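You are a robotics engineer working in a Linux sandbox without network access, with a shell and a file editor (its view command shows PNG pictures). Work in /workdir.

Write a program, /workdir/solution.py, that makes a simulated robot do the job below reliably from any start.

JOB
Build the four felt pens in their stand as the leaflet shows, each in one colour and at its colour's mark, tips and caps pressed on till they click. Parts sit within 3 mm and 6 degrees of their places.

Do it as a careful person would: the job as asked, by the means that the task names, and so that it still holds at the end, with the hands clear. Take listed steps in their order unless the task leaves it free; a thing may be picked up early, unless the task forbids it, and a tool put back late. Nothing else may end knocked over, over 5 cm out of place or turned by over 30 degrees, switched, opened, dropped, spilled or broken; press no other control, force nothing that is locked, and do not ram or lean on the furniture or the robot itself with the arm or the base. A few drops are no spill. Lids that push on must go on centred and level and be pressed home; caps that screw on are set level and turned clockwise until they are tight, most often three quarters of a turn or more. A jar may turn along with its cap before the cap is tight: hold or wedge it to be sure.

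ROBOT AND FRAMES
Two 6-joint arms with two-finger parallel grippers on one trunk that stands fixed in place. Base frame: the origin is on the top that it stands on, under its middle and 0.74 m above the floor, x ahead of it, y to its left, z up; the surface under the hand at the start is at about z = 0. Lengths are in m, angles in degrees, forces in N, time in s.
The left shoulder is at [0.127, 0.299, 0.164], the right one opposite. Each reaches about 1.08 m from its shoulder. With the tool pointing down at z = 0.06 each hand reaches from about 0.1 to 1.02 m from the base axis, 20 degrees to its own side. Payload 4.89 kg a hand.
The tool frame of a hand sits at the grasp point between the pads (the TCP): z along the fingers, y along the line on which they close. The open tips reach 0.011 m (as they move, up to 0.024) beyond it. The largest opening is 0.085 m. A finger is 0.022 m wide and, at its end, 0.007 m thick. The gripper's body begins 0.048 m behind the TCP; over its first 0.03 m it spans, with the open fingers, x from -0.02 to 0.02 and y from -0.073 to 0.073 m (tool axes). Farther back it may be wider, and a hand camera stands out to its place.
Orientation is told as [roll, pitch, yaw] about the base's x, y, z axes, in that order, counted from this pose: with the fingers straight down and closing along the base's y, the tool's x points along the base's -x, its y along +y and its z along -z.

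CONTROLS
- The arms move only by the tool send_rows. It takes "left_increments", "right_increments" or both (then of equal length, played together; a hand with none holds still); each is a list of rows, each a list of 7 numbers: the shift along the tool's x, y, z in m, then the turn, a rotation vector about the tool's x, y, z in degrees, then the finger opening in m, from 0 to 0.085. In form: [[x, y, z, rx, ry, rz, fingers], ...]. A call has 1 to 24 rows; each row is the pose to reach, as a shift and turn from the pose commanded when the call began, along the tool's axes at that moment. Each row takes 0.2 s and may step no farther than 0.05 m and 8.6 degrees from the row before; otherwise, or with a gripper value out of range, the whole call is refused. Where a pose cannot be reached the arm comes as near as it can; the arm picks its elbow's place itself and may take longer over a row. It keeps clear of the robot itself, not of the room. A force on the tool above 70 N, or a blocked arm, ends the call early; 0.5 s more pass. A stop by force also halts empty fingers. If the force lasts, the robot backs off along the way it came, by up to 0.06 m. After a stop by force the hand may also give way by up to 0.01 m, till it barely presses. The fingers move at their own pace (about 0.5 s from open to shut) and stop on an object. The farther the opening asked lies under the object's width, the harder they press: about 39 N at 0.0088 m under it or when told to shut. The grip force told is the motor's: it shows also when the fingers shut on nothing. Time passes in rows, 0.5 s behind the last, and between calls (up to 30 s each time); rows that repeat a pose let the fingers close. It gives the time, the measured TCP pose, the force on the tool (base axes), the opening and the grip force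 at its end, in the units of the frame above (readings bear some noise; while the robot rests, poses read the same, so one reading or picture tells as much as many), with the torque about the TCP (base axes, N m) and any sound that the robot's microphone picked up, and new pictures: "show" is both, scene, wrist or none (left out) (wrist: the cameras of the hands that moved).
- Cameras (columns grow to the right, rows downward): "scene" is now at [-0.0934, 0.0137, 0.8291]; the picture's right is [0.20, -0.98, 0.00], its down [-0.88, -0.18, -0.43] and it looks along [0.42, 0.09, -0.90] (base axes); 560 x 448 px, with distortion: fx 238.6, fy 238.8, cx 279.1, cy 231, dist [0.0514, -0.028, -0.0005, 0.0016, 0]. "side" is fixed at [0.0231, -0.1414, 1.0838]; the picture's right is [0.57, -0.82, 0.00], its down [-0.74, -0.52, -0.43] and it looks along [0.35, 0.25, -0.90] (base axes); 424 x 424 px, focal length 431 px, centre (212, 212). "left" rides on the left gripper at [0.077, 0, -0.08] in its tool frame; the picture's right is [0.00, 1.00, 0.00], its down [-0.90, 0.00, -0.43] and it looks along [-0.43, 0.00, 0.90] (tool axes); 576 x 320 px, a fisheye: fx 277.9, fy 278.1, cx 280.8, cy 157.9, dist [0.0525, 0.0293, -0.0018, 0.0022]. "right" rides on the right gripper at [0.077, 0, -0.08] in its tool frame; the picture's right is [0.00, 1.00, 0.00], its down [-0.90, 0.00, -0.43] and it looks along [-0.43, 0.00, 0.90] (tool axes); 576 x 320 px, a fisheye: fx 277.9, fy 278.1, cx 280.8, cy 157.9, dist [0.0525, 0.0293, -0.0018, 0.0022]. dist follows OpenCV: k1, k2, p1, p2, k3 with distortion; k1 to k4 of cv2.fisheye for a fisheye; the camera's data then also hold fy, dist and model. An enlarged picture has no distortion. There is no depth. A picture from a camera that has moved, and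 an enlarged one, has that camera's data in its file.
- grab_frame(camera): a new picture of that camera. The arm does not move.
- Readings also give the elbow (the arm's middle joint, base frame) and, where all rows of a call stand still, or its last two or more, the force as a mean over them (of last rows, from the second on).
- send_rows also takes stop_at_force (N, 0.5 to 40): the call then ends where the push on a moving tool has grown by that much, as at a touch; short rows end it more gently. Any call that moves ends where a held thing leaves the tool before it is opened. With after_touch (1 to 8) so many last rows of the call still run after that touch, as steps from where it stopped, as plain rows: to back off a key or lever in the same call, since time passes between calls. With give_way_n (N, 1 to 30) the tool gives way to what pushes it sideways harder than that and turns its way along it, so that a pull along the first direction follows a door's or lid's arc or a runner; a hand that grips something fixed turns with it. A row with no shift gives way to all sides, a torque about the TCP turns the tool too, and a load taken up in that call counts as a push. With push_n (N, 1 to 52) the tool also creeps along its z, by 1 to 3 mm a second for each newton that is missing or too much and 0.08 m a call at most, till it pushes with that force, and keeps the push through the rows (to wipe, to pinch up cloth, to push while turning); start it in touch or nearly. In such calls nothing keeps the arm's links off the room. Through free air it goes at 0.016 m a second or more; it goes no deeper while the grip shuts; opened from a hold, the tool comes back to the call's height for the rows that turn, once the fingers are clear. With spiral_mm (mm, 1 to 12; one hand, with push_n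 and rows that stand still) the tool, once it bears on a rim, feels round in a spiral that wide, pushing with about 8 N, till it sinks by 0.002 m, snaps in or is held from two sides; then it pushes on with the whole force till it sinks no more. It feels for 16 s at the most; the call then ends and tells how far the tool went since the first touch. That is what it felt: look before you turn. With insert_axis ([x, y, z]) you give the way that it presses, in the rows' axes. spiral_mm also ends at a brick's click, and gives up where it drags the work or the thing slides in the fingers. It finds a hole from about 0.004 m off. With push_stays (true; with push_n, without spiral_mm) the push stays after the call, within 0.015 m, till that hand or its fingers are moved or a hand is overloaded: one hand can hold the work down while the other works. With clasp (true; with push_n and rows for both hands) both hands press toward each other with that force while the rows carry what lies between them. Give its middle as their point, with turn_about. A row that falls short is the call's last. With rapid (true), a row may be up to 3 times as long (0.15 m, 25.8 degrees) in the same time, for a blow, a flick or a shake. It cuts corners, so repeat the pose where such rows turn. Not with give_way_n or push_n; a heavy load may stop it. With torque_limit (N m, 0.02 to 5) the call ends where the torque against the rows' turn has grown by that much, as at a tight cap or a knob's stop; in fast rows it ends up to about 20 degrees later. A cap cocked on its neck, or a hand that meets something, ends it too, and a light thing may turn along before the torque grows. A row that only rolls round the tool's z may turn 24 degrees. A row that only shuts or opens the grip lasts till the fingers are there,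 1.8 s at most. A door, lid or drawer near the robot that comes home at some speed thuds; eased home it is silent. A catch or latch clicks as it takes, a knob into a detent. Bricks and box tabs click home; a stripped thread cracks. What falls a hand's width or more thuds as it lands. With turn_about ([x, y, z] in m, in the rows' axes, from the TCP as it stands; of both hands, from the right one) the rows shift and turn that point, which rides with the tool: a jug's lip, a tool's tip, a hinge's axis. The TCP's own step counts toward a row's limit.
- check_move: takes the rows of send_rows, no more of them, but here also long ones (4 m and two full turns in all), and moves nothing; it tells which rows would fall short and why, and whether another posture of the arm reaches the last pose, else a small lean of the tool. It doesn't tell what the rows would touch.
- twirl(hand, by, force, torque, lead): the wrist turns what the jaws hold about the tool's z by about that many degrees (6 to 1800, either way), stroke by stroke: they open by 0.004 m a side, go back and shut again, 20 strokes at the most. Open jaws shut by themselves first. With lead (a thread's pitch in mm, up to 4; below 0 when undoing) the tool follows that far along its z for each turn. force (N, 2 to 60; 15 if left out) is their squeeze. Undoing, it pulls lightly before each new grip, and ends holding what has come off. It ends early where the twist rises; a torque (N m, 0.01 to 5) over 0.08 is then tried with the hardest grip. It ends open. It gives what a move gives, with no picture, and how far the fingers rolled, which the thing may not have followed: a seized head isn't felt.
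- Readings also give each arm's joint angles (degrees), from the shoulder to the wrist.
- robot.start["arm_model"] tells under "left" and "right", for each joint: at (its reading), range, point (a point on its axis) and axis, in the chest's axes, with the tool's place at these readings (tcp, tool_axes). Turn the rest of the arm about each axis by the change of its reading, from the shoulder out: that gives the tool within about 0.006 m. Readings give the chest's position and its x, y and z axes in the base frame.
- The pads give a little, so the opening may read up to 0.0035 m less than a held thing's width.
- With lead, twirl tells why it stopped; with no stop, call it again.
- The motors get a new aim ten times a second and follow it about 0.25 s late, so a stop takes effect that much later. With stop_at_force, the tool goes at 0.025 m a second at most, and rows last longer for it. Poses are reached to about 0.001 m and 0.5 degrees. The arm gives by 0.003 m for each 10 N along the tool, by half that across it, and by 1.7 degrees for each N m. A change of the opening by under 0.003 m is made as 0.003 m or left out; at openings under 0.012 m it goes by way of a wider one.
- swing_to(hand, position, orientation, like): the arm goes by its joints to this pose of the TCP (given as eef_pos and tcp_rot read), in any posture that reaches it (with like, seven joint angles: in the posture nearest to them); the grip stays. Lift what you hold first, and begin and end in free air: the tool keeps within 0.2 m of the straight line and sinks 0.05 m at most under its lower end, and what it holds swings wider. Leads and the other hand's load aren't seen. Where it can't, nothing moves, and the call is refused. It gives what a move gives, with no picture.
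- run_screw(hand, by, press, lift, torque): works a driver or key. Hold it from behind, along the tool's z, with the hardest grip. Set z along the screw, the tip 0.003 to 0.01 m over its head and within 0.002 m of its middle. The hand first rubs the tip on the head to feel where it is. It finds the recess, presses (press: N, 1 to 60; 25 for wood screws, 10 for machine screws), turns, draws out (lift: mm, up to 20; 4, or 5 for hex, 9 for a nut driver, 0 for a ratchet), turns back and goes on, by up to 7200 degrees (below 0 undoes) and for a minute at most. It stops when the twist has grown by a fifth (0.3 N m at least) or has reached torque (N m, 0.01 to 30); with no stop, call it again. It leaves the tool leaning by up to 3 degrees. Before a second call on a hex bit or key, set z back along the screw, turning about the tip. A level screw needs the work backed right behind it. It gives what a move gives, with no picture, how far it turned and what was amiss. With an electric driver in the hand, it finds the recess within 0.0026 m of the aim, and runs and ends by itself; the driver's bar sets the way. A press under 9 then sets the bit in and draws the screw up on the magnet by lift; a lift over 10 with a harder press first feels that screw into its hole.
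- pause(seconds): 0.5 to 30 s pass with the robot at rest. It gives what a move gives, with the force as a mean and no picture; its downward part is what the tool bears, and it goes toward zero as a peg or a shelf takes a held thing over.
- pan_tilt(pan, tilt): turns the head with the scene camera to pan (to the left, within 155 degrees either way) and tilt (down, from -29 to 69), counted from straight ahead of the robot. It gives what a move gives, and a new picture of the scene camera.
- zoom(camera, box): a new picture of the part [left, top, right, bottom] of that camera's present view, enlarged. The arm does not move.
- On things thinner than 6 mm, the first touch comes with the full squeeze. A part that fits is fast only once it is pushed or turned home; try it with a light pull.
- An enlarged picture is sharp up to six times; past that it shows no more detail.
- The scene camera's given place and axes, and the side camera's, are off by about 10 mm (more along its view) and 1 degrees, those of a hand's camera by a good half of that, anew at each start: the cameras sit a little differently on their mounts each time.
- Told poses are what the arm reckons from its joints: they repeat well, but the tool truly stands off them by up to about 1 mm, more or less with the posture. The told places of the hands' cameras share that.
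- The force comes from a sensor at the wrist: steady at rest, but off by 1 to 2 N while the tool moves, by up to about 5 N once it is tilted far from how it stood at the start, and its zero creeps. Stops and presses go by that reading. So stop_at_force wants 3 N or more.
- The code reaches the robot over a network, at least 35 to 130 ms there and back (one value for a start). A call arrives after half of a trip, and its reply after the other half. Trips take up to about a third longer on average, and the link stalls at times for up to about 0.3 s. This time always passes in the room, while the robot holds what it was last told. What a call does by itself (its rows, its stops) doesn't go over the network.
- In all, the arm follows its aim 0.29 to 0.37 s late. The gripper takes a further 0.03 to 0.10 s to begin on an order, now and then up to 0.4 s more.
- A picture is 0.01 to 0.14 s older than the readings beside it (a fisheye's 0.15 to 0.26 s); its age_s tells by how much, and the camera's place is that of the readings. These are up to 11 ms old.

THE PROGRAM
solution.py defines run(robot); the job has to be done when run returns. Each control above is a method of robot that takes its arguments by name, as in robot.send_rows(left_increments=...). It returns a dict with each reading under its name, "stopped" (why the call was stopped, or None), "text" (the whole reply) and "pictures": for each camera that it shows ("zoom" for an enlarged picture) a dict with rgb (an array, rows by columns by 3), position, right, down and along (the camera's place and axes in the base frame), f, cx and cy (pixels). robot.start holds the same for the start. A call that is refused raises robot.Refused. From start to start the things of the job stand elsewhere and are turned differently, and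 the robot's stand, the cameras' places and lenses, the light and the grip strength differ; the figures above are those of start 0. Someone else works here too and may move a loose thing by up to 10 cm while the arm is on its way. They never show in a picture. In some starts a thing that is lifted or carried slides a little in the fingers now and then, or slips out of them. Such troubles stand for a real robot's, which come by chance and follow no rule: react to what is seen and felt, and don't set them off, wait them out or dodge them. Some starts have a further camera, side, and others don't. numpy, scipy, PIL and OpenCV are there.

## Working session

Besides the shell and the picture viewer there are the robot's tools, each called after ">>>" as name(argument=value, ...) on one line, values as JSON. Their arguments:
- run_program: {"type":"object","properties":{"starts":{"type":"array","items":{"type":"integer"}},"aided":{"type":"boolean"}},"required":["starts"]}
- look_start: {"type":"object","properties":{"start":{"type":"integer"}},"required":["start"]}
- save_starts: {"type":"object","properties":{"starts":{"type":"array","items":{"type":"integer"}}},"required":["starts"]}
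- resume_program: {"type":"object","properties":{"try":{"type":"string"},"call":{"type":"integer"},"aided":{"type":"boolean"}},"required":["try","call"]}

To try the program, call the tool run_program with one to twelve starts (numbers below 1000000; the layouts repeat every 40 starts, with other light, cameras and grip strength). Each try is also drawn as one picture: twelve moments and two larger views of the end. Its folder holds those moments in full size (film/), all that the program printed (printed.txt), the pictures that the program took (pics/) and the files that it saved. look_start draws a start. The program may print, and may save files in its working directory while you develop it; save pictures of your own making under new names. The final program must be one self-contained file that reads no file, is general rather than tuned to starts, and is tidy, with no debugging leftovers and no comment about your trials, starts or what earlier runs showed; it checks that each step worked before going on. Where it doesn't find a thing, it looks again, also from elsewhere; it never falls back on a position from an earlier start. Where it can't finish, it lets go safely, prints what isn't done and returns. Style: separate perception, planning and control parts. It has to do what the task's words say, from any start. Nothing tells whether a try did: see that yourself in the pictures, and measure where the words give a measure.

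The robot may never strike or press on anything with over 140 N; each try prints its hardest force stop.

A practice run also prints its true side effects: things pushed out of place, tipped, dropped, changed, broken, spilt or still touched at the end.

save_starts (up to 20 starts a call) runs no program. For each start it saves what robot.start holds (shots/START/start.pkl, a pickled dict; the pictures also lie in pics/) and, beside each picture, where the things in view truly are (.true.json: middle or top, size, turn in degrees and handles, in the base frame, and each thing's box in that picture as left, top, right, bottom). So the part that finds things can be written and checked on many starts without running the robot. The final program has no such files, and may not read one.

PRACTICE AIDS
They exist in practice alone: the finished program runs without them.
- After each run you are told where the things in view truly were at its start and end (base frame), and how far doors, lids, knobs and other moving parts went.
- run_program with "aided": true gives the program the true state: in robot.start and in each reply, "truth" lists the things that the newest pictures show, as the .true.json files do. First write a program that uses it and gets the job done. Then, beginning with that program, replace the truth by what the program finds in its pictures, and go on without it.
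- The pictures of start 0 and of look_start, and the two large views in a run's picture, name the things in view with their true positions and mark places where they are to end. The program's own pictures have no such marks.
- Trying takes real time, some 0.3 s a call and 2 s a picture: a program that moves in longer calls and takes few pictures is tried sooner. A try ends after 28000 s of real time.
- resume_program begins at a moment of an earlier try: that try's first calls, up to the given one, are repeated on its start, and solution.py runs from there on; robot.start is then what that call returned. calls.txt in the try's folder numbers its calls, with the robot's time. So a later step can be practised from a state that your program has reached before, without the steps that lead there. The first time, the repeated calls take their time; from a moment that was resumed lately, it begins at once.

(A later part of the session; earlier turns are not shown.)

```bash
cd /workdir && cat src/30_perception.py
```

```text
# ======================================================================================
# Perception
# ======================================================================================

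TABLE_AREA = np.array([[-0.1, -0.75], [0.72, 0.85]])  # corners of the area that is mapped
MAP_CELL = 2 * MM
LEAST_TRUST = 0.45


def camera_frame(picture):
    """Where the robot reckons that a picture was taken from."""
    axes = np.array([picture["right"], picture["down"], picture["along"]]).T
    return pose(Rotation.from_matrix(axes).as_matrix(), picture["position"])


class HandCamera:
    """A wrist camera: its fisheye lens, and how it really sits on its mount."""

    def __init__(self, picture):
        self.focal = np.array([picture["f"], picture.get("fy", picture["f"])])
        self.centre = np.array([picture["cx"], picture["cy"]])
        self.distortion = np.array(picture.get("dist", np.zeros(4)))[:4]
        self.size = np.array(picture["rgb"].shape[1::-1])
        self.correction = np.eye(4)
        self.balance = np.ones(3, np.float32)

    def box_around(self, points):
        """The box to enlarge so as to show these points, given in the camera's axes."""
        off_axis = np.arctan2(norm(points[:, :2]), points[:, 2])[:, None]
        bent = off_axis * (1 + off_axis ** [2, 4, 6, 8] @ self.distortion[:, None])
        pixels = self.centre + self.focal * bent * unit(points[:, :2])
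        middle = np.clip((pixels.min(0) + pixels.max(0)) / 2, 20, self.size - 20)
        half = np.clip(np.ptp(pixels, axis=0).max() / 2, 45, 150)
        half = np.minimum(half, np.minimum(middle, self.size - middle))
        return [int(round(value)) for value in (*(middle - half), *(middle + half))]

    def set_balance(self, views):
        """Takes the colour cast from pictures that show mostly the grey table."""
        pixels = np.vstack([view.raw[::6, ::6].reshape(-1, 3) for view in views]) + 1.0
        dull = pixels[np.ptp(pixels, axis=1) < 0.3 * pixels.max(1)]
        if len(dull) > 0.1 * len(pixels):
            cast = np.median(dull / dull.mean(1, keepdims=True), axis=0)
            self.balance = (1 / cast).astype(np.float32)


class View:
    """An enlarged picture of a hand camera; `fingers` are the solids that block its sight."""

    def __init__(self, picture, camera, fingers=()):
        self.picture, self.camera, self.fingers = picture, camera, list(fingers)
        self.raw = np.asarray(picture["rgb"], np.float32)
        self.rgb = cv2.GaussianBlur(self.raw * camera.balance, (0, 0), 0.7)
        self.told = camera_frame(picture)
        self.frame = self.told @ camera.correction
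        self.eye = self.frame[:3, 3]
        self.focal, self.centre = picture["f"], np.array([picture["cx"], picture["cy"]]) - 0.5
        self.size = np.array(self.raw.shape[1::-1])

    def renewed(self):
        """The same picture under the camera's present calibration."""
        return View(self.picture, self.camera, self.fingers)

    def project(self, points, frame=None):
        inner = local(self.frame if frame is None else frame, points)
        return self.centre + self.focal * inner[..., :2] / np.maximum(inner[..., 2:], MM)

    def rays(self, pixels):
        inner = np.c_[(pixels - self.centre) / self.focal, np.ones(len(pixels))]
        return inner @ self.frame[:3, :3].T

    def pixel_size(self, point):
        return max(local(self.frame, point)[2], 0.02) / self.focal

    def frames(self, points, border=3):
        pixels = self.project(points)
        return ((pixels >= border) & (pixels < self.size - 1 - border)).all(-1)

    def sees(self, points, screens=()):
        seen = self.frames(points)
        for solid in (*self.fingers, *screens):
            seen &= ~solid.hides(self.eye, points)
        return seen

    def sample(self, image, points):
        """The image's values where a two-dimensional array of points appears."""
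        pixels = self.project(points).astype(np.float32)
        return cv2.remap(image, pixels, None, cv2.INTER_LINEAR, borderMode=cv2.BORDER_REPLICATE)

    @cached_property
    def likeness(self):
        """For each material, how much each pixel looks like it, from 0 to 1."""
        hue, saturation, value = cv2.split(cv2.cvtColor(self.rgb, cv2.COLOR_RGB2HSV))

        def tinted(middle, spread, dullest):
            off = np.abs((hue - middle + 180) % 360 - 180)
            return (ramp(off, spread + 6, spread) * ramp(saturation, dullest, dullest + 0.15)
                    * ramp(value, 15, 30))

        coloured = tinted(355, 14, 0.3) + tinted(130, 45, 0.18) + tinted(226, 18, 0.25)
        window = int(self.focal * 0.035 / max(self.eye[2], 0.1)) | 1
        dark = ramp(value / (fill_gaps(cv2.blur(value, (5, 5)), window) + 1), 0.75, 0.55)
        yellow = self.rgb[..., :2].mean(2) - self.rgb[..., 2]
        glare = ramp(self.raw[..., :2].min(2), 240, 250)
        return {"plastic": fill_gaps(np.maximum(coloured, dark), window // 8 | 1),
                "wood": np.maximum(ramp(yellow, 18, 40) * tinted(44, 24, 0.05), 0.8 * glare),
                "paper": self.rgb.min(2) / 255}

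    @cached_property
    def shades(self):
        """The picture on a scale that makes edges in the dark count as much as bright ones."""
        return np.sqrt(self.rgb + 10)


def fill_gaps(image, width):
    return cv2.morphologyEx(image, cv2.MORPH_CLOSE, np.ones((width, width), np.uint8))


def find_edges(view, points, tangents, reach):
    """Looks across an outline for the picture's edges.

    Returns for each point the direction across, how far that way the edge lies and how clear
    it is, from 0 to 1.
    """
    across = unit(np.cross(points - view.eye, tangents))
    step = max(view.pixel_size(points.mean(0)) / 2, reach / 30)
    count = int(reach / step) + 4
    offsets = np.arange(-count, count + 1) * step
    lines = points[:, None] + offsets[:, None] * across[:, None]
    colours = sum(view.sample(view.rgb, lines + k * step * tangents[:, None]) for k in (-3, 0, 3))
    shades = np.sqrt(colours / 3 + 10)
    contrast, offsets = norm(shades[:, 4:] - shades[:, :-4]), offsets[3:-3]
    before, here, after = contrast[:, :-2], contrast[:, 1:-1], contrast[:, 2:]
    peaks = (here >= before) & (here > after) & (here > 0.25)
    best = np.argmax(peaks * np.sqrt(here) * np.exp(-0.7 * (offsets / reach) ** 2), axis=1)
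    pick = np.arange(len(points)), best
    strength = peaks[pick] * ramp(here[pick], 0.2, 0.7)
    slope = norm(colours[:, 4:] - colours[:, :-4])
    before, here, after = slope[:, :-2][pick], slope[:, 1:-1][pick], slope[:, 2:][pick]
    between = np.clip(0.5 * (after - before) / np.maximum(2 * here - before - after, 1e-3), -1, 1)
    return across, offsets[best] + between * step, strength


def measure_outline(thing, views, reach, screens):
    """Rows of (point, direction across, miss, found, pixel size) over all views."""
    rows = [np.zeros((0, 9))]
    for view in views:
        points, tangents = thing.outline(local(thing.frame, view.eye))
        points, tangents = apply(thing.frame, points), tangents @ thing.frame[:3, :3].T
        seen = view.sees(points, screens)
        if seen.sum() >= 10:
            points, pixel = points[seen], view.pixel_size(points[seen].mean(0))
            edges = find_edges(view, points, tangents[seen], max(reach, 2 * pixel))
            rows.append(np.column_stack([points, *edges, np.full(len(points), pixel)]))
    return np.vstack(rows)


def fit_outline(thing, views, slack, reach=2 * MM, screens=(), about=None):
    """Moves a thing till its outline lies on the edges in the views.

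    slack tells how far it may be off: three shifts in mm and three turns in degrees, along
    the axes of the frame `about` (else the base's axes at the thing's middle). Returns the
    moved thing and the share of its visible outline that the pictures bear out.
    """
    about = pose(np.eye(3), thing.middle) if about is None else about
    axes, pivot, start = about[:3, :3], about[:3, 3], thing.frame
    stiffness = np.diag((np.array(slack) * np.repeat([MM, DEG], 3)) ** -2.0)
    change = np.zeros(6)
    for span in (reach, *np.geomspace(reach, 0.5 * MM, 4), 0.5 * MM):
        rows = measure_outline(thing, views, span, screens)
        if len(rows) < 20:
            return thing, 0.0
        points, across, (miss, found, pixel) = rows[:, :3], rows[:, 3:6], rows[:, 6:].T
        levers = points - pivot - axes @ change[:3]
        slopes = np.c_[across @ axes, np.cross(levers, across) @ axes]
        step = np.zeros(6)
        for share in (1, 0.5, 0.3, 0.2, 0.2):
            left = (miss - slopes @ step) / np.maximum(share * span, 0.6 * pixel)
            weighted = slopes.T * found / (1 + left ** 2) ** 2 / (1.5 * pixel) ** 2
            step = np.linalg.solve(weighted @ slopes + stiffness,
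                                   weighted @ miss - stiffness @ change)
        change += step
        frame = shifted(turned(start, turn(axes @ change[3:]), pivot), axes @ change[:3])
        thing = replace(thing, frame=frame)
    close = np.abs(miss - slopes @ step) < np.maximum(0.25 * MM, 0.9 * pixel)
    return thing, float(np.mean(found * close))


def top_map(views, material, height):
    """What the views show of a material on a level plane: (map, seen cells, their points)."""
    rays = [(view.eye, view.rays(view.size * [[0, 0], [0, 1], [1, 0], [1, 1]])) for view in views]
    corners = np.vstack([eye + ray * eye[2] / np.maximum(-ray[:, 2:], 0.1) for eye, ray in rays])
    area = np.clip([corners.min(0)[:2], corners.max(0)[:2]], *TABLE_AREA)
    ticks = [np.arange(low - 0.01, high + 0.01, MAP_CELL) for low, high in area.T]
    x, y = np.meshgrid(*ticks, indexing="ij")
    points = np.stack([x, y, np.full_like(x, height)], -1)
    seen = [view.frames(points) for view in views]
    total = sum(mask * view.sample(view.likeness[material], points)
                for mask, view in zip(seen, views))
    count = sum(seen)
    return (total / np.maximum(count, 1)).astype(np.float32), count > 0, points


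def match_pattern(image, points, pattern, yaws, radius):
    """The best place and yaw of a pattern on a top map, as (frame, contrast)."""
    ticks = np.arange(-int(radius / MAP_CELL), int(radius / MAP_CELL) + 1) * MAP_CELL
    x, y = np.meshgrid(ticks, ticks, indexing="ij")
    best, frame = -np.inf, None
    for yaw in yaws:
        weights = pattern(x * np.cos(yaw) + y * np.sin(yaw), y * np.cos(yaw) - x * np.sin(yaw))
        plus, minus = np.maximum(weights, 0), np.maximum(-weights, 0)
        kernel = (plus / plus.sum() - minus / minus.sum()).astype(np.float32)
        scores = cv2.filter2D(image, -1, kernel, borderType=cv2.BORDER_REPLICATE)
        cell = np.unravel_index(scores.argmax(), scores.shape)
        if scores[cell] > best:
            best, frame = scores[cell], pose(turn(yaw * UP), points[cell] * [1, 1, 0])
    return frame, float(best)


def find_block(kind, views, known=()):
    """Searches the views for a wooden block other than the known ones."""
    wood, _, points = top_map(views, "wood", kind.size[2])
    for block in known:
        wood[block.solids[0].distance(points) < 4 * MM] = 0
    yaws = np.arange(0, 360 if kind is Stand else 180, 4) * DEG
    frame, contrast = match_pattern(wood, points, kind.pattern, yaws, 0.15)
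    if contrast < 0.45:
        return None
    nearest = min(views, key=lambda view: norm(view.eye - frame[:3, 3]))
    views = [view for view in views if view.camera is nearest.camera]
    block = kind(frame)
    for reach in (8 * MM, 3 * MM):
        block, support = fit_outline(block, views, (8, 8, 8, 0.2, 0.2, 4), reach)
    return block if support > 0.3 else None


def find_holders(view_sets, known):
    """The rack and the board, which look alike but for their height; None if not seen."""
    views = [view for each in view_sets for view in each]
    blocks = []
    for _ in range(2):
        block = find_block(Board, views, [*known, *blocks])
        blocks += [block] if block else []
    blocks.sort(key=lambda block: block.middle[2])
    rise = Rack.size[2] - Board.size[2]
    rack = blocks.pop() if blocks and (len(blocks) == 2 or blocks[0].frame[2, 3] > rise / 2) else None
    return rack and Rack(shifted(rack.frame, -rise * UP)), blocks[0] if blocks else None


def find_leaflet(views):
    """Finds the sheet by its lower edge; it stands beyond the work, facing the robot."""
    paper, seen, points = top_map(views, "paper", 0.0)
    table = np.median(paper[seen])
    white = ramp(paper, 1.1 * table, 1.3 * table) * (1 - top_map(views, "wood", 0.0)[0])
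    white = np.where(seen & (points[..., 0] > 0.33), white, 0).astype(np.float32)
    frame, contrast = match_pattern(white, points, Leaflet.pattern, np.arange(-40, 41, 2) * DEG,
                                    0.23)
    return Leaflet(frame) if contrast > 0.3 else None


def read_marks(stand, views):
    """The number of the hole at each colour's mark."""
    spots = stand.marks[:, None] + np.linspace(-10, 10, 5)[:, None] * MM * stand.frame[:3, 0]
    seen = sum((view.sample(view.rgb, spots) * view.frames(spots)[..., None]).sum(1)
               for view in views)
    tints = np.c_[seen / seen.sum(1, keepdims=True), np.zeros(4)]
    return dict(zip(COLOURS, linear_sum_assignment(tints.T, maximize=True)[1]))


def face_board(board, views, parts):
    """Turns the board end for end if what seemed to be its holes are its pegs."""
    def evidence(option):
        brightness = [view.sample(view.likeness["paper"], option.holes[None])[0][
            view.frames(option.holes)] for view in views]
        standing = sum(norm(spots - part.at(0)).min() < 12 * MM for part in parts
                       for shape, spots in ((CAP, option.pegs), (TIP, option.holes))
                       if part.shape is shape and part.upright)
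        return standing - np.mean(np.concatenate([[0.5], *brightness]))

    return max(board, Board(turned(board.frame, turn(np.pi * UP), board.middle)), key=evidence)


def calibrate(camera, views):
    """Finds how a camera sits on its hand from views of the stand taken from several sides.

    Returns the stand, or None if the views do not agree on one place for it.
    """
    sightings = [(view, find_block(Stand, [view])) for view in views]
    sightings = [(view, stand) for view, stand in sightings if stand]
    if len(sightings) < max(3, len(views) - 1):
        return None
    spots = np.vstack([Stand.row(Stand.pitch, y) for y in (Stand.hole_y, Stand.mark_y)])
    first = sightings[0][1].frame

    def unpack(values):
        return (pose(turn(values[3:6]), values[:3]),
                first @ pose(turn(values[9:]), values[6:9]))

    def misses(values):
        correction, frame = unpack(values)
        pixels = [view.project(apply(frame, spots), view.told @ correction)
                  - view.project(apply(stand.frame, spots)) for view, stand in sightings]
        level = frame[2, :2] / (0.1 * DEG)
        return np.r_[np.ravel(pixels), values[:3] / 0.02, values[3:6] / (2 * DEG), level]

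    solution = least_squares(misses, np.zeros(12), x_scale=MM)
    if np.sqrt(np.mean(solution.fun ** 2)) > 1.2:
        return None
    camera.correction, frame = unpack(solution.x)
    return Stand(frame)


def is_supported(shape, middles, axes, blocks, slack=3 * MM):
    """For many poses of a part: whether it stands on something or lies with both halves on it."""
    heights = np.linspace(0, shape.length, 11)
    under = unit(axes * axes[:, 2:] - UP)[:, None] * shape.radius_at(heights)[:, None]
    belly = middles[:, None] + (heights - shape.length / 2)[:, None] * axes[:, None] + under
    gaps = belly[..., 2] - ground_height(belly, blocks, -2 * MM)
    reach = belly[..., 2] - ground_height(belly, blocks, 3 * MM)
    halves = np.sort([reach[:, :6].min(1), reach[:, 5:].min(1)], axis=0)
    return (gaps.min(1) > -slack) & (np.where(np.abs(axes[:, 2]) > 0.95, *halves) < slack)


def contour_match(shape, middles, axes, view):
    """For many poses of a part: how much of its rough contour lies near edges of the picture."""
    sight = unit(middles - view.eye)
    side = unit(np.cross(sight, axes))
    ahead, steep = np.cross(side, sight), np.abs((sight * axes).sum(1))[:, None]
    flank = np.sqrt(1 - np.minimum(steep ** 2, 1)) * shape.length / 9
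    marks = [(middles + (height - shape.length / 2) * axes + sign * shape.radius_at(height) * side,
              sign * side * flank)
             for height in np.linspace(0.06, 0.9, 9) * shape.length for sign in (-1, 1)]
    for (sign, radius), angle in itertools.product(zip((-1, 1), shape.radii[[2, -3]]),
                                                   np.arange(18, 180, 36) * DEG):
        across, out = np.cos(angle) * side, sign * np.sin(angle) * ahead
        marks.append((middles + sign * shape.length / 2 * axes + radius * (across + steep * out),
                      radius * (steep * across + out)))
    points, normals = (np.stack(half, 1) for half in zip(*marks))
    inner, outer = (points + sign * 1.5 * MM * unit(normals) for sign in (-1, 1))
    contrast = norm(view.sample(view.shades, inner) - view.sample(view.shades, outer))
    evidence = ramp(contrast, 0.5, 3.5) * (0.3 + 0.7 * view.sample(view.likeness["plastic"], inner))
    return (evidence * norm(normals)).sum(1) / norm(normals).sum(1)


def rough_scores(shape, middles, axes, views):
    """How well many poses of a part match the views that show them."""
    spine = middles[:, None] + np.linspace(-0.35, 0.2, 4)[:, None] * shape.length * axes[:, None]
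    total, count = np.zeros(len(middles)), np.full(len(middles), 0.1)
    for view in views:
        shown = view.frames(spine).all(1) & view.sees(middles)
        filled = shown & (view.sample(view.likeness["plastic"], spine).mean(1) > 0.7)
        if filled.any():
            total[filled] += contour_match(shape, middles[filled], axes[filled], view)
        count += shown
    return total / count


def loose_guesses(shape, views, blocks, count):
    """The most promising distinct poses of parts of this shape outside their holders."""
    level = heading(np.arange(0, 360, 10) * DEG)
    leaning = np.vstack([unit(level + slope * UP) for slope in (-0.58, 0.58)])
    tops = (0, *(block.size[2] for block in blocks))
    rests = [(top + shape.radius, level) for top in tops]
    rests += [(top + shape.length / 2, np.array([UP, -UP])) for top in tops if shape.mouth is not None]
    rests.append((0.02, leaning))
    found = [np.zeros((0, 7))]
    for height, directions in rests:
        plastic, _, points = top_map(views, "plastic", height)
        cells = points[cv2.erode(plastic, np.ones((2, 2), np.uint8)) > 0.7]
        cells = cells[(height - ground_height(cells, blocks, 4 * MM) < shape.length / 2 + MM)
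                      & (height > ground_height(cells, blocks, -4 * MM))]
        for batch in np.array_split(cells, len(cells) // 400 + 1):
            middles = np.repeat(batch, len(directions), axis=0)
            axes = np.tile(directions, (len(batch), 1))
            keep = is_supported(shape, middles, axes, blocks)
            if keep.any():
                scores = rough_scores(shape, middles[keep], axes[keep], views)
                found.append(np.c_[scores, middles[keep], axes[keep]][scores > 0.4])
    found, guesses = np.vstack(found), []
    while len(found) and len(guesses) < count:
        middle, axis = found[found[:, 0].argmax(), 1:].reshape(2, 3)
        guesses.append(Part(shape, "", pose(swing(UP, axis), middle - axis * shape.length / 2)))
        found = found[(norm(found[:, 1:4] - middle) > 0.4 * shape.length)
                      | (found[:, 4:] @ axis < -0.5)]
    return guesses


def surface_samples(part, view, screens):
    """Points on the coloured surface of a part that face the camera."""
    points, normals = part.shape.surface
    points, normals = apply(part.frame, points), normals @ part.frame[:3, :3].T
    return points[((unit(view.eye - points) * normals).sum(1) > 0.4) & view.sees(points, screens)]


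def read_colour(part, views, screens):
    """The name of a part's colour, and the share of its surface that looks like plastic."""
    samples = [np.zeros((0, 4))]
    for view in views:
        points = surface_samples(part, view, screens)[None]
        if points.size:
            samples.append(np.c_[view.sample(view.rgb, points)[0],
                                 view.sample(view.likeness["plastic"], points)[0]])
    samples = np.vstack(samples)
    if len(samples) < 8:
        return "", 0.0
    return name_colour(np.median(samples[:, :3], axis=0)), float(samples[:, 3].mean())


def name_colour(rgb):
    red, green, blue = rgb / (rgb.sum() + 1)
    leads = (red - max(green, blue) - 0.17, green - max(red, blue) - 0.025,
             blue - max(red, green) - 0.045, 0)
    return COLOURS[int(np.argmax(leads))]


def refine_part(part, views, blocks, others=()):
    """Fits a resting part to the views; returns it, coloured, and a trust from 0 to 1."""
    screens = [block.solids[0] for block in blocks] + list(others)
    if part.upright:
        slack = (3, 3, 1, 1, 1, 1)
    else:
        slack = (3, 3, 2, 8, 8, 8) if len(views) > 1 else (3, 3, 0.3, 1, 1, 8)
    part, support = fit_outline(part, views, slack, 2 * MM, screens)
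    colour, plastic = read_colour(part, views, screens)
    rests = part.upright or is_supported(part.shape, part.middle[None], part.axis[None], blocks)[0]
    trust = support * ramp(plastic, 0.2, 0.7) * (1 if rests else 0.85)
    return replace(part, colour=colour), float(trust)


def fit_held(part, view, tool):
    """Finds a part in the fingers, where it may have slid; returns it and the trust in that."""
    about = pose(tool[:3, :3], apply(tool, 0.018 * UP))
    best = part, 0.0
    for x, z, tilt in sorted(itertools.product((0, -4, 4), (0, 4, -4, 8, 12), (0, -10, 10)),
                             key=lambda slide: norm(np.array(slide) * [2, 1, 0.6])):
        frame = turned(part.frame, turn(tilt * DEG * tool[:3, 1]), about[:3, 3])
        guess = replace(part, frame=shifted(frame, tool[:3, :3] @ [x, 0, z] * MM))
        found, support = fit_outline(guess, [view], (1, 1, 2, 0.7, 3, 0.7), 2.5 * MM, about=about)
        if support > best[1] + 0.05:
            best = found, support
        if support > 0.7:
            break
    return best


def find_clip(cap, view):
    """The direction of an upright cap's clip, seen from straight above, or None."""
    angles = np.arange(360) * DEG
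    radii = CAP.radius + np.linspace(0.35, 0.75, 4)[:, None, None] * CAP.clip
    ring = view.sample(view.shades, cap.at(0.9 * CAP.length) + radii * heading(angles)).mean(0)

    def mean_over(first, last):
        return np.mean([np.roll(ring, -k, axis=0) for k in range(first, last + 1)], axis=0)

    here, before, after = mean_over(-9, 9), mean_over(-19, -11), mean_over(11, 19)
    scores = norm(here - before) + norm(here - after) - norm(before - after)
    return angles[scores.argmax()] if scores.max() > 2 else None


def find_parts(shapes, views, blocks, known=()):
    """Searches the views for parts that lie about or stand in a holder, the surest first.

    `known` are solids of things that are not to be taken for such parts.
    """
    guesses = [part for block in blocks for part in block.slots if part.shape in shapes]
    for shape in shapes:
        guesses += loose_guesses(shape, views, blocks, 20)
    guesses = [part for part in guesses if all(solid.distance(part.middle) > 0 for solid in known)]
    parts = []
    for part, trust in sorted((refine_part(part, views, blocks) for part in guesses),
                              key=lambda result: -result[1]):
        if trust > LEAST_TRUST and not any(part.overlaps(other) for other, _ in parts):
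            parts.append((part, trust))
    return parts
```

```bash
cd /workdir && cat src/40_planning.py src/50_control.py
```

```text
# ======================================================================================
# Planning
# ======================================================================================

ROW_SHIFT, ROW_TURN = 0.045, 8 * DEG  # the most that one row of a move may do
HOVER = 22 * MM  # the gap at which a hand stops to look before it goes down
FINGER_GAP = 1.2 * MM  # the least room between a finger and what it passes
YAWS = np.arange(0, 360, 15) * DEG


class World:
    """What is known of the things on the table."""

    def __init__(self):
        self.stand = self.rack = self.board = self.leaflet = None
        self.holes = {}  # colour: number of its hole in the stand
        self.loose = {}  # (shape, colour): the part, where it was last seen
        self.built = {colour: [] for colour in COLOURS}  # colour: the shapes fitted so far

    @property
    def blocks(self):
        return [block for block in (self.stand, self.rack, self.board) if block]

    def seated(self, shape, colour):
        return self.stand.seated(shape, colour, self.holes[colour])

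    def pens(self, but=None):
        """The pens in the stand as solids, as far as they are built."""
        return [solid for colour, shapes in self.built.items() if colour != but
                for shape in shapes if shape is not CORE
                for solid in self.seated(shape, colour).solids]

    def solids(self, but=None):
        """All that is in the way, except one pen (by colour) or one part (by shape and colour)."""
        things = [*self.blocks, self.leaflet] + [p for key, p in self.loose.items() if key != but]
        return FIXTURES + self.pens(but) + [s for thing in things if thing for s in thing.solids]


class Space:
    """The free space of one arm among some solids."""

    def __init__(self, base, solids):
        self.base, self.solids = base, solids
        self.centres = np.array([solid.centre for solid in solids])
        self.extents = np.array([solid.extent for solid in solids])

    def room(self, points, radii, enough=0.02):
        """The least gap between balls about these points and the solids, up to `enough`."""
        middle = points.mean(0)
        spread = (norm(points - middle) + radii).max()
        near = np.flatnonzero(norm(self.centres - middle) - self.extents - spread < enough)
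        return min([enough] + [(self.solids[k].distance(points) - radii).min() for k in near
                               if self.solids[k].distance(middle) - spread < enough])

    def part_room(self, part, enough=0.02):
        return min(self.room(rod.spine(5 * MM), rod.radius, enough) for rod in part.solids)

    def clearance(self, frame, opening):
        """The least room around the arm and hand; below zero if the pose cannot be taken."""
        posture = Posture.holding(self.base, frame)
        points, rooms = hand_skin(round(opening, 3))
        points = apply(frame, points)
        if posture.ease < 0 or (points[:, 2] - rooms).min() < -MM:
            return -1.0
        arm = np.vstack([posture.wrist_points, posture.upper_rods[3].spine(0.04)])
        shoulder = posture.upper_rods[1].spine(0.03)
        return min(self.room(points[rooms == 0], 0), self.room(points[rooms > 0], rooms[rooms > 0]),
                   self.room(arm, 0.055), arm[:, 2].min() - 0.06, self.room(shoulder, 0.065))

    def way_down(self, frame, opening, height):
        """The least room on the way straight down to a frame from this far above it."""
        least = np.inf
        for lift in (0, *np.arange(height, 0, -0.025)):
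            least = min(least, self.clearance(shifted(frame, lift * UP), opening))
            if least < 0:
                break
        return least

    def strain(self, frame, room):
        """A cost for a pose that is tight for the hand or for the arm."""
        ease = Posture.holding(self.base, frame).ease
        return 2 * ramp(room, 4 * MM, 0) + 0.3 * ramp(room, 0.02, 0) + ramp(ease, 0.04, 0)

    def route(self, start, goal, opening, load=None):
        """The lowest free way up and across to above a goal, as rows, or None."""
        def is_free(frame):
            return (self.clearance(frame, opening) > 6 * MM
                    and (not load or self.part_room(moved(load, frame)) > 10 * MM))

        for lift in (0, 0.02, 0.04, 0.07, 0.1, 0.14, 0.2):
            height = max(start[2, 3], goal[2, 3]) + lift
            first, last = (shifted(frame, (height - frame[2, 3]) * UP) for frame in (start, goal))
            if all(map(is_free, sweep(self.base, first, last, 0.025))):
                return straight(start, first) + sweep(self.base, first, last)
        return None


def eased(frame_at, row_shift):
    """Rows along a path, given as a function from 0 to 1, that start and end gently."""
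    count = 1
    while True:
        shares = np.linspace(0, 1, count + 1)
        frames = [frame_at(share) for share in shares - 0.07 * np.sin(2 * np.pi * shares)]
        excess = max(max(norm(b[:3, 3] - a[:3, 3]) / row_shift,
                         norm(turn_vector(b[:3, :3] @ a[:3, :3].T)) / ROW_TURN)
                     for a, b in zip(frames, frames[1:]))
        if excess <= 1 and count > 1:
            return frames[1:]
        count = max(int(count * excess), count) + 1


def straight(start, goal, row_shift=ROW_SHIFT):
    """Rows along the straight line from one tool frame to another."""
    shift, spin = goal[:3, 3] - start[:3, 3], turn_vector(goal[:3, :3] @ start[:3, :3].T)
    return eased(lambda share: pose(turn(share * spin) @ start[:3, :3],
                                    start[:3, 3] + share * shift), row_shift)


def sweep(base, start, goal, row_shift=ROW_SHIFT):
    """Rows from one tool frame to another along which the joints turn steadily."""
    first, last = (Posture.holding(base, frame).values for frame in (start, goal))
    return eased(lambda share: Posture(base, first + share * (last - first)).frame, row_shift)


def viewpoints(base, present, target, offset):
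    """Tool frames that aim the hand's camera at a target from about this offset, best first."""
    aim = swing(-UP, -unit(offset))
    roll = Posture.holding(base, present).roll
    for stretch in (1, 1.2, 1.5):
        axes = [aim @ turn(yaw * UP) @ turn([0, CAMERA_GAZE, 0]) @ FINGERS_DOWN for yaw in YAWS[::2]]
        frames = [pose(each, target + stretch * offset - each @ CAMERA_PLACE) for each in axes]
        postures = [Posture.holding(base, frame) for frame in frames]
        costs = [abs(each.roll - roll) + 2 * ramp(each.ease, 0.04, 0) for each in postures]
        yield from (frames[k] for k in np.argsort(costs))


def camera_pose(eye, yaw, lean):
    """The tool frame with its camera at `eye`, leaning and turned from looking straight down."""
    axes = turn(yaw * UP) @ turn([0, CAMERA_GAZE - lean, 0]) @ FINGERS_DOWN
    return pose(axes, eye - axes @ CAMERA_PLACE)


def calibration_poses(stand):
    """Tool frames that show the stand from many sides and in several parts of the picture."""
    for yaw, lean, distance, aside in ((0, 0, 0.33, 0.11), (0, 0, 0.33, -0.11), (0, -22, 0.3, 0),
                                       (0, 30, 0.27, 0), (70, 5, 0.3, 0.08), (-70, 5, 0.3, -0.08)):
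        offset = turn(yaw * DEG * UP) @ turn([0, -lean * DEG, 0]) @ [0, aside, distance]
        yield camera_pose(stand.middle + offset, yaw * DEG, lean * DEG)


@dataclass(frozen=True, eq=False)
class Grasp:
    """A way to take a part: the tool's frame, and the part as it then sits in that frame."""

    frame: np.ndarray
    held: Part
    width: float
    opening: float
    cost: float

    @property
    def lift(self):
        """How far over the grasp the fingers are clear of the part and it of its holder."""
        part = moved(self.held, self.frame)
        highest = max(part.top[2], part.at(0)[2]) + part.shape.radius * norm(part.axis[:2])
        return HOVER + highest - lowest_fingertip(self.frame)


def lowest_fingertip(frame):
    return apply(frame, fingertip(0) * UP)[2] - PAD_HALF_WIDTH * abs(frame[2, 0])


def side_hold(slant, depth):
    """A part's frame in the tool, with its foot where it meets the pads, and the pads' length on it.

    The part's axis slants from the tool's -z; the pads' corner reaches `depth` beyond it.
    """
    sign = 1 if slant >= 0 else -1
    axis = np.array([-np.sin(slant), 0, -np.cos(slant)])
    belly = sign * np.array([-np.cos(slant), 0, np.sin(slant)])
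    corner = np.array([np.copysign(PAD_HALF_WIDTH, belly[0]), 0, fingertip(0)])
    line = corner - depth * belly + np.arange(-30, 30, 0.25)[:, None] * MM * axis
    chord = line[(np.abs(line[:, 0]) <= PAD_HALF_WIDTH) & (line[:, 2] <= fingertip(0))]
    across = np.array([0.0, 1.0, 0.0])
    return pose(np.c_[np.cross(across, axis), across, axis], chord[0]), norm(chord[-1] - chord[0])


def side_grasps(part, to_fit):
    """Grasps across a part's waist: those that can fit it, or those that can lay it down."""
    shape, axis = part.shape, part.axis
    if part.upright:
        axis, depth, closings = np.sign(axis[2]) * UP, PAD_HALF_WIDTH, heading(YAWS)
    else:
        depth = min(shape.radius - 1.3 * MM, 7 * MM)
        closings = [sign * unit(np.cross(UP, axis)) for sign in (-1, 1)]
    slants = ({0: 0, 20: 0.3, -20: 0.5, 45: 0.6, 55: 1, -45: 1.2, 35: 1.3, 65: 1.6, -60: 1.8}
              if to_fit else {s * a: abs(a - 90) / 40 for s in (-1, 1) for a in (50, 70, 90, 110, 130)})
    for slant, cost in slants.items():
        hold, chord = side_hold(slant * DEG, depth)
        best = shape.grip[0] if to_fit else shape.waist.mean() - chord / 2
        for entry in best + np.array([0] if part.upright else range(-24, 25, 3)) * MM:
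            contact = min(entry + chord, shape.waist[1]) - max(entry, shape.waist[0])
            if contact < 5 * MM or (to_fit and entry < shape.grip[1]):
                continue
            held = replace(part, frame=shifted(hold, -entry * hold[:3, 2]))
            for closing in closings:
                frame = pose(np.c_[np.cross(closing, axis), closing, axis],
                             part.at(entry) - entry * axis) @ inverse(held.frame)
                if -frame[2, 2] > np.cos(57 * DEG):
                    yield Grasp(frame, held, 2 * shape.radius, 2 * (shape.radius + shape.clip),
                                cost + 2 * abs(entry - best) / np.ptp(shape.waist))


def end_grasps(part):
    """Grasps of a lying cap by its two ends."""
    if part.shape is CAP and abs(part.axis[2]) < 0.2:
        for sign, x in itertools.product((-1, 1), (0, -5 * MM, 5 * MM)):
            closing = sign * unit(part.axis * [1, 1, 0])
            axes = np.c_[np.cross(closing, -UP), closing, -UP]
            frame = pose(axes, part.middle - axes @ [x, 0, fingertip(CAP.length) - 6 * MM])
            yield Grasp(frame, moved(part, inverse(frame)), CAP.length, CAP.length + 2 * MM,
                        1.5 + 100 * abs(x))


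def free_grasps(space, grasps):
    """Those of the grasps that have room, each with its fingers opened to suit, best first."""
    waiting = []
    for grasp in sorted(grasps, key=lambda each: each.cost):
        while waiting and waiting[0].cost < grasp.cost:
            yield waiting.pop(0)
        room = space.way_down(grasp.frame, grasp.opening, grasp.lift)
        if room > 2 * FINGER_GAP:
            waiting.append(replace(grasp, opening=grasp.opening + min(room, 12 * MM),
                                   cost=grasp.cost + space.strain(grasp.frame, room / 2)))
            waiting.sort(key=lambda each: each.cost)
    yield from waiting


def entry_depth(shape):
    """How far a part goes down from where it first meets its place till it is seated."""
    rim = {BARREL: Stand.hole_depth, CAP: TIPPED.length}.get(shape, BARREL.length)
    return rim - shape.seat


def release_opening(shape):
    return 2 * (shape.radius + shape.clip) + 10 * MM


def finger_stop(frame, shape, seat):
    """How far over its seat a part has to be let go, so that the fingers clear the barrel."""
    rim = seat.at(entry_depth(shape))[2]
    return max(rim + 2 * MM - lowest_fingertip(frame), 0) if shape is CORE else 0


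def fittings(space, held, seat):
    """Tool frames in which a held part would sit in its seat, best first."""
    found = []
    for yaw in YAWS:
        frame = pose(turn(yaw * UP), seat.at(0)) @ inverse(held.frame)
        stop = finger_stop(frame, held.shape, seat)
        room = space.way_down(shifted(frame, stop * UP), release_opening(held.shape),
                              entry_depth(held.shape) + HOVER - stop)
        if room > 3 * MM:
            posture = Posture.holding(space.base, frame)
            found.append((space.strain(frame, room) + 0.1 * abs(posture.roll), frame))
    return [frame for _, frame in sorted(found, key=lambda entry: entry[0])]


def direct_grasps(part, seat, space, seat_space):
    """Grasps with which a part can be taken where it is and put into its seat."""
    fits = {}
    for grasp in free_grasps(space, side_grasps(part, to_fit=True)):
        key = grasp.held.frame.round(4).tobytes()
        if key not in fits:
            fits[key] = bool(fittings(seat_space, grasp.held, seat))
        if fits[key]:
            yield grasp


def layings(space, held, present):
    """Tool frames that lay a held part on a free spot of the table, handy for a direct grasp."""
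    down = np.cross(held.axis, [0, 1, 0] if abs(held.axis[1]) < 0.5 else [1, 0, 0])
    down = unit(down * np.sign(down[2]))
    grip = pose(np.c_[down, np.cross(held.axis, down), held.axis], held.middle)
    spots = [np.array([x, y, held.shape.radius])
             for x in np.arange(0.14, 0.47, 0.02) for y in np.arange(-0.5, 0.51, 0.02)]
    costs = [norm(spot - present[:3, 3]) - 12 * space.room(spot[None], held.shape.length / 2, 0.04)
             for spot in spots]
    roll = Posture.holding(space.base, present).roll
    for spot in (spots[k] for k in np.argsort(costs)[:200]):
        found = []
        for axis in heading(YAWS[::2]):
            frame = pose(np.c_[-UP, np.cross(axis, -UP), axis], spot) @ inverse(grip)
            if (space.part_room(moved(held, frame)) > 0.015
                    and space.way_down(frame, laying_opening(held), 0.04) > 4 * MM):
                options = [g for g in side_grasps(moved(held, frame), to_fit=True) if g.cost < 0.7]
                follow = next(free_grasps(space, options), None)
                if follow and follow.cost < 1.3:
                    twist = abs(Posture.holding(space.base, frame).roll - roll)
                    found.append((follow.cost + space.strain(frame, 1) + 0.1 * twist, frame))
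        yield from (frame for _, frame in sorted(found, key=lambda entry: entry[0])[:2])


def laying_opening(held):
    return release_opening(held.shape) if abs(held.axis[1]) < 0.5 else held.shape.length + 0.012


def rolls(space, part):
    """Strokes of the shut fingers over a lying part that roll it into the open, best first.

    Each is the tool frame at the first touch and the shift from there.
    """
    found = []
    along, waist = unit(part.axis * [1, 1, 0]), part.at(part.shape.waist.mean())
    before = space.room(waist[None], 0, 0.035)
    for sign, flip, behind, slide in itertools.product(
            (-1, 1), (-1, 1), np.array([17, 13, 10, 7, 5]) * MM, np.array([0, -4, 4]) * MM):
        way, travel = sign * np.cross(UP, along), behind - 2 * MM
        axes = np.c_[flip * way, np.cross(-UP, flip * way), -UP]
        touch = waist + slide * along + (PAD_HALF_WIDTH - behind) * way + part.shape.radius * UP
        frame = pose(axes, touch + fingertip(0) * UP)
        rolled = replace(part, frame=shifted(part.frame, travel * way))
        gain = space.room(waist[None] + travel * way, 0, 0.035) - before
        if (gain > MM and space.part_room(rolled) > min(space.part_room(part), 0) - MM
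                and all(space.way_down(shifted(frame, k * travel * way), 0, HOVER) > FINGER_GAP
                        for k in (0, 2))):
            found.append((0.1 * abs(slide) - gain, frame, 2 * travel * way))
    return [stroke for _, *stroke in sorted(found, key=lambda entry: entry[0])]


def upright_grips(space, tip_point, yaws, opening, twist=0.0):
    """Upright tool frames with the fingertips at a point and room to twist, best first."""
    found = []
    for yaw in yaws:
        frame = pose(turn(yaw * UP) @ FINGERS_DOWN, tip_point + fingertip(0) * UP)
        roll = Posture.holding(space.base, frame).roll
        room = min(space.way_down(turned(frame, turn(angle * UP), tip_point), opening, 0.04)
                   for angle in np.linspace(0, twist, int(abs(twist) / 0.5) + 2))
        if room > 3 * MM and abs(roll - twist) < 170 * DEG:
            found.append((space.strain(frame, room) + 0.1 * abs(roll - twist / 2), frame))
    return [frame for _, frame in sorted(found, key=lambda entry: entry[0])]


# ======================================================================================
# Control
# ======================================================================================

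ROWS_PER_CALL = 20
FEELING_HEIGHT = 0.1  # fingers that go down below this height do so slowly, minding the force
TOUCH_FORCE, BUMP_FORCE, PRESS_FORCE = 4, 9, 52


class Setback(Exception):
    """A step did not go as planned, so the job has to look again and try anew."""


class Arm:
    """One arm: its readings, the pose it was last told, and the part in its fingers."""

    def __init__(self, robot, side):
        self.robot, self.side, self.reading = robot, side, robot.start
        self.base = np.add(robot.start["arm_model"][side]["point"][0], robot.start["chest position"])
        picture = robot.start["pictures"].get(side) or robot.grab_frame(camera=side)["pictures"][side]
        self.camera = HandCamera(picture)
        self.mount = inverse(self.frame) @ camera_frame(picture)
        self.aim, self.opening = self.frame, WIDE_OPEN
        self.load = None  # in the tool's frame

    @property
    def frame(self):
        turns = Rotation.from_euler("xyz", self.reading[self.side + "_tcp_rot"], degrees=True)
        return pose(turns.as_matrix() @ FINGERS_DOWN, self.reading[self.side + "_eef_pos"])

    @property
    def force(self):
        return np.array(self.reading[self.side + "_force"])

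    @property
    def width(self):
        return self.reading[self.side + "_grip_width"]

    def call(self, control, **arguments):
        reply = getattr(self.robot, control)(**arguments)
        self.reading = {**self.reading, **reply}
        return reply

    def rows(self, frames):
        """The argument that tells these tool frames, counted from the pose told last."""
        rows, last = [], np.zeros(3)
        for frame in frames:
            change = inverse(self.aim) @ frame
            spin = turn_vector(change[:3, :3])
            last = min(spin, spin - 2 * np.pi * unit(spin), key=lambda each: norm(each - last))
            rows.append([float(value) for value in (*change[:3, 3], *last / DEG, self.opening)])
        return {self.side + "_increments": rows}

    def can_follow(self, frames):
        picks = np.unique(np.linspace(0, len(frames) - 1, 24).round().astype(int))
        try:
            reply = self.robot.check_move(**self.rows([frames[k] for k in picks]))
        except self.robot.Refused:
            return False
        return "fall short" not in reply["text"]

    def follow(self, frames, **options):
        """Moves through tool frames; tells whether it came to the end."""
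        for first in range(0, len(frames), ROWS_PER_CALL):
            batch = frames[first:first + ROWS_PER_CALL]
            reply = self.call("send_rows", **self.rows(batch), **options)
            if reply["stopped"] or "out of reach" in reply["text"]:
                self.settle()
                return False
            self.aim = batch[-1]
        return True

    def settle(self):
        """Lets the arm come to rest and counts further moves from where it then is."""
        self.call("pause", seconds=0.5)
        self.aim = self.frame

    def feel(self, goal, force=TOUCH_FORCE, pace=2.5 * MM):
        """Goes slowly in a straight line; tells whether it came there without a touch."""
        return self.follow(straight(self.aim, goal, pace), stop_at_force=force)

    def rise(self, height):
        """Goes straight up, at first slowly."""
        clear = shifted(self.aim, min(height, 0.02) * UP)
        rows = straight(self.aim, clear, 8 * MM) + straight(clear, shifted(self.aim, height * UP))
        if not self.follow(rows):
            raise Setback("the hand was stopped on its way up")

    def set_fingers(self, opening):
        self.opening = opening
        self.follow([self.aim] * 2)

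    def travel(self, space, goals, opening=None):
        """Goes to the first of the goals that it can get to; returns its number, or None."""
        opening = self.opening if opening is None else opening
        widest = max(opening, self.width)
        for number, goal in enumerate(goals):
            rows = space.clearance(goal, max(opening, 0.02)) > 0 and space.route(
                self.aim, goal, widest, self.load)
            drop = rows[-1][2, 3] - goal[2, 3] if rows else 0
            if (not rows or space.way_down(goal, opening, drop) < 0
                    or not self.can_follow(rows + straight(rows[-1], goal))):
                continue
            self.opening = opening
            careful = np.clip(FEELING_HEIGHT - lowest_fingertip(goal), 0, drop)
            if not (self.follow(rows + straight(rows[-1], shifted(goal, careful * UP)))
                    and (careful == 0 or self.feel(goal, BUMP_FORCE, 7 * MM))):
                raise Setback("the hand was stopped on its way")
            return number
        return None

    def look(self, points):
        """An enlarged picture of these points."""
        self.settle()
        box = self.camera.box_around(local(self.aim @ self.mount @ self.camera.correction, points))
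        picture = self.robot.zoom(camera=self.side, box=box)["pictures"]["zoom"]
        return View(picture, self.camera, finger_boxes(self.aim, self.width + MM))

    def press(self, floor):
        """Pushes down step by step till a click is heard, and takes the push off again.

        It gives up at the greatest force or when the TCP has come down to `floor`.
        """
        start, unloaded = self.frame, self.force[2]
        clicked = False
        for _ in range(30):
            drift = np.clip((self.frame - start)[:3, 3] * [1, 1, 0], -MM, MM)
            self.follow([shifted(self.aim, -0.5 * drift - 1.5 * MM * UP)] * 2)
            clicked = any(word in self.reading["text"] for word in ("snap", "click"))
            if clicked or self.force[2] - unloaded > PRESS_FORCE or self.frame[2, 3] < floor:
                break
        self.follow(straight(self.aim, pose(start[:3, :3], self.frame[:3, 3]), 3 * MM))
        return clicked or "snap" in self.reading["text"]
```

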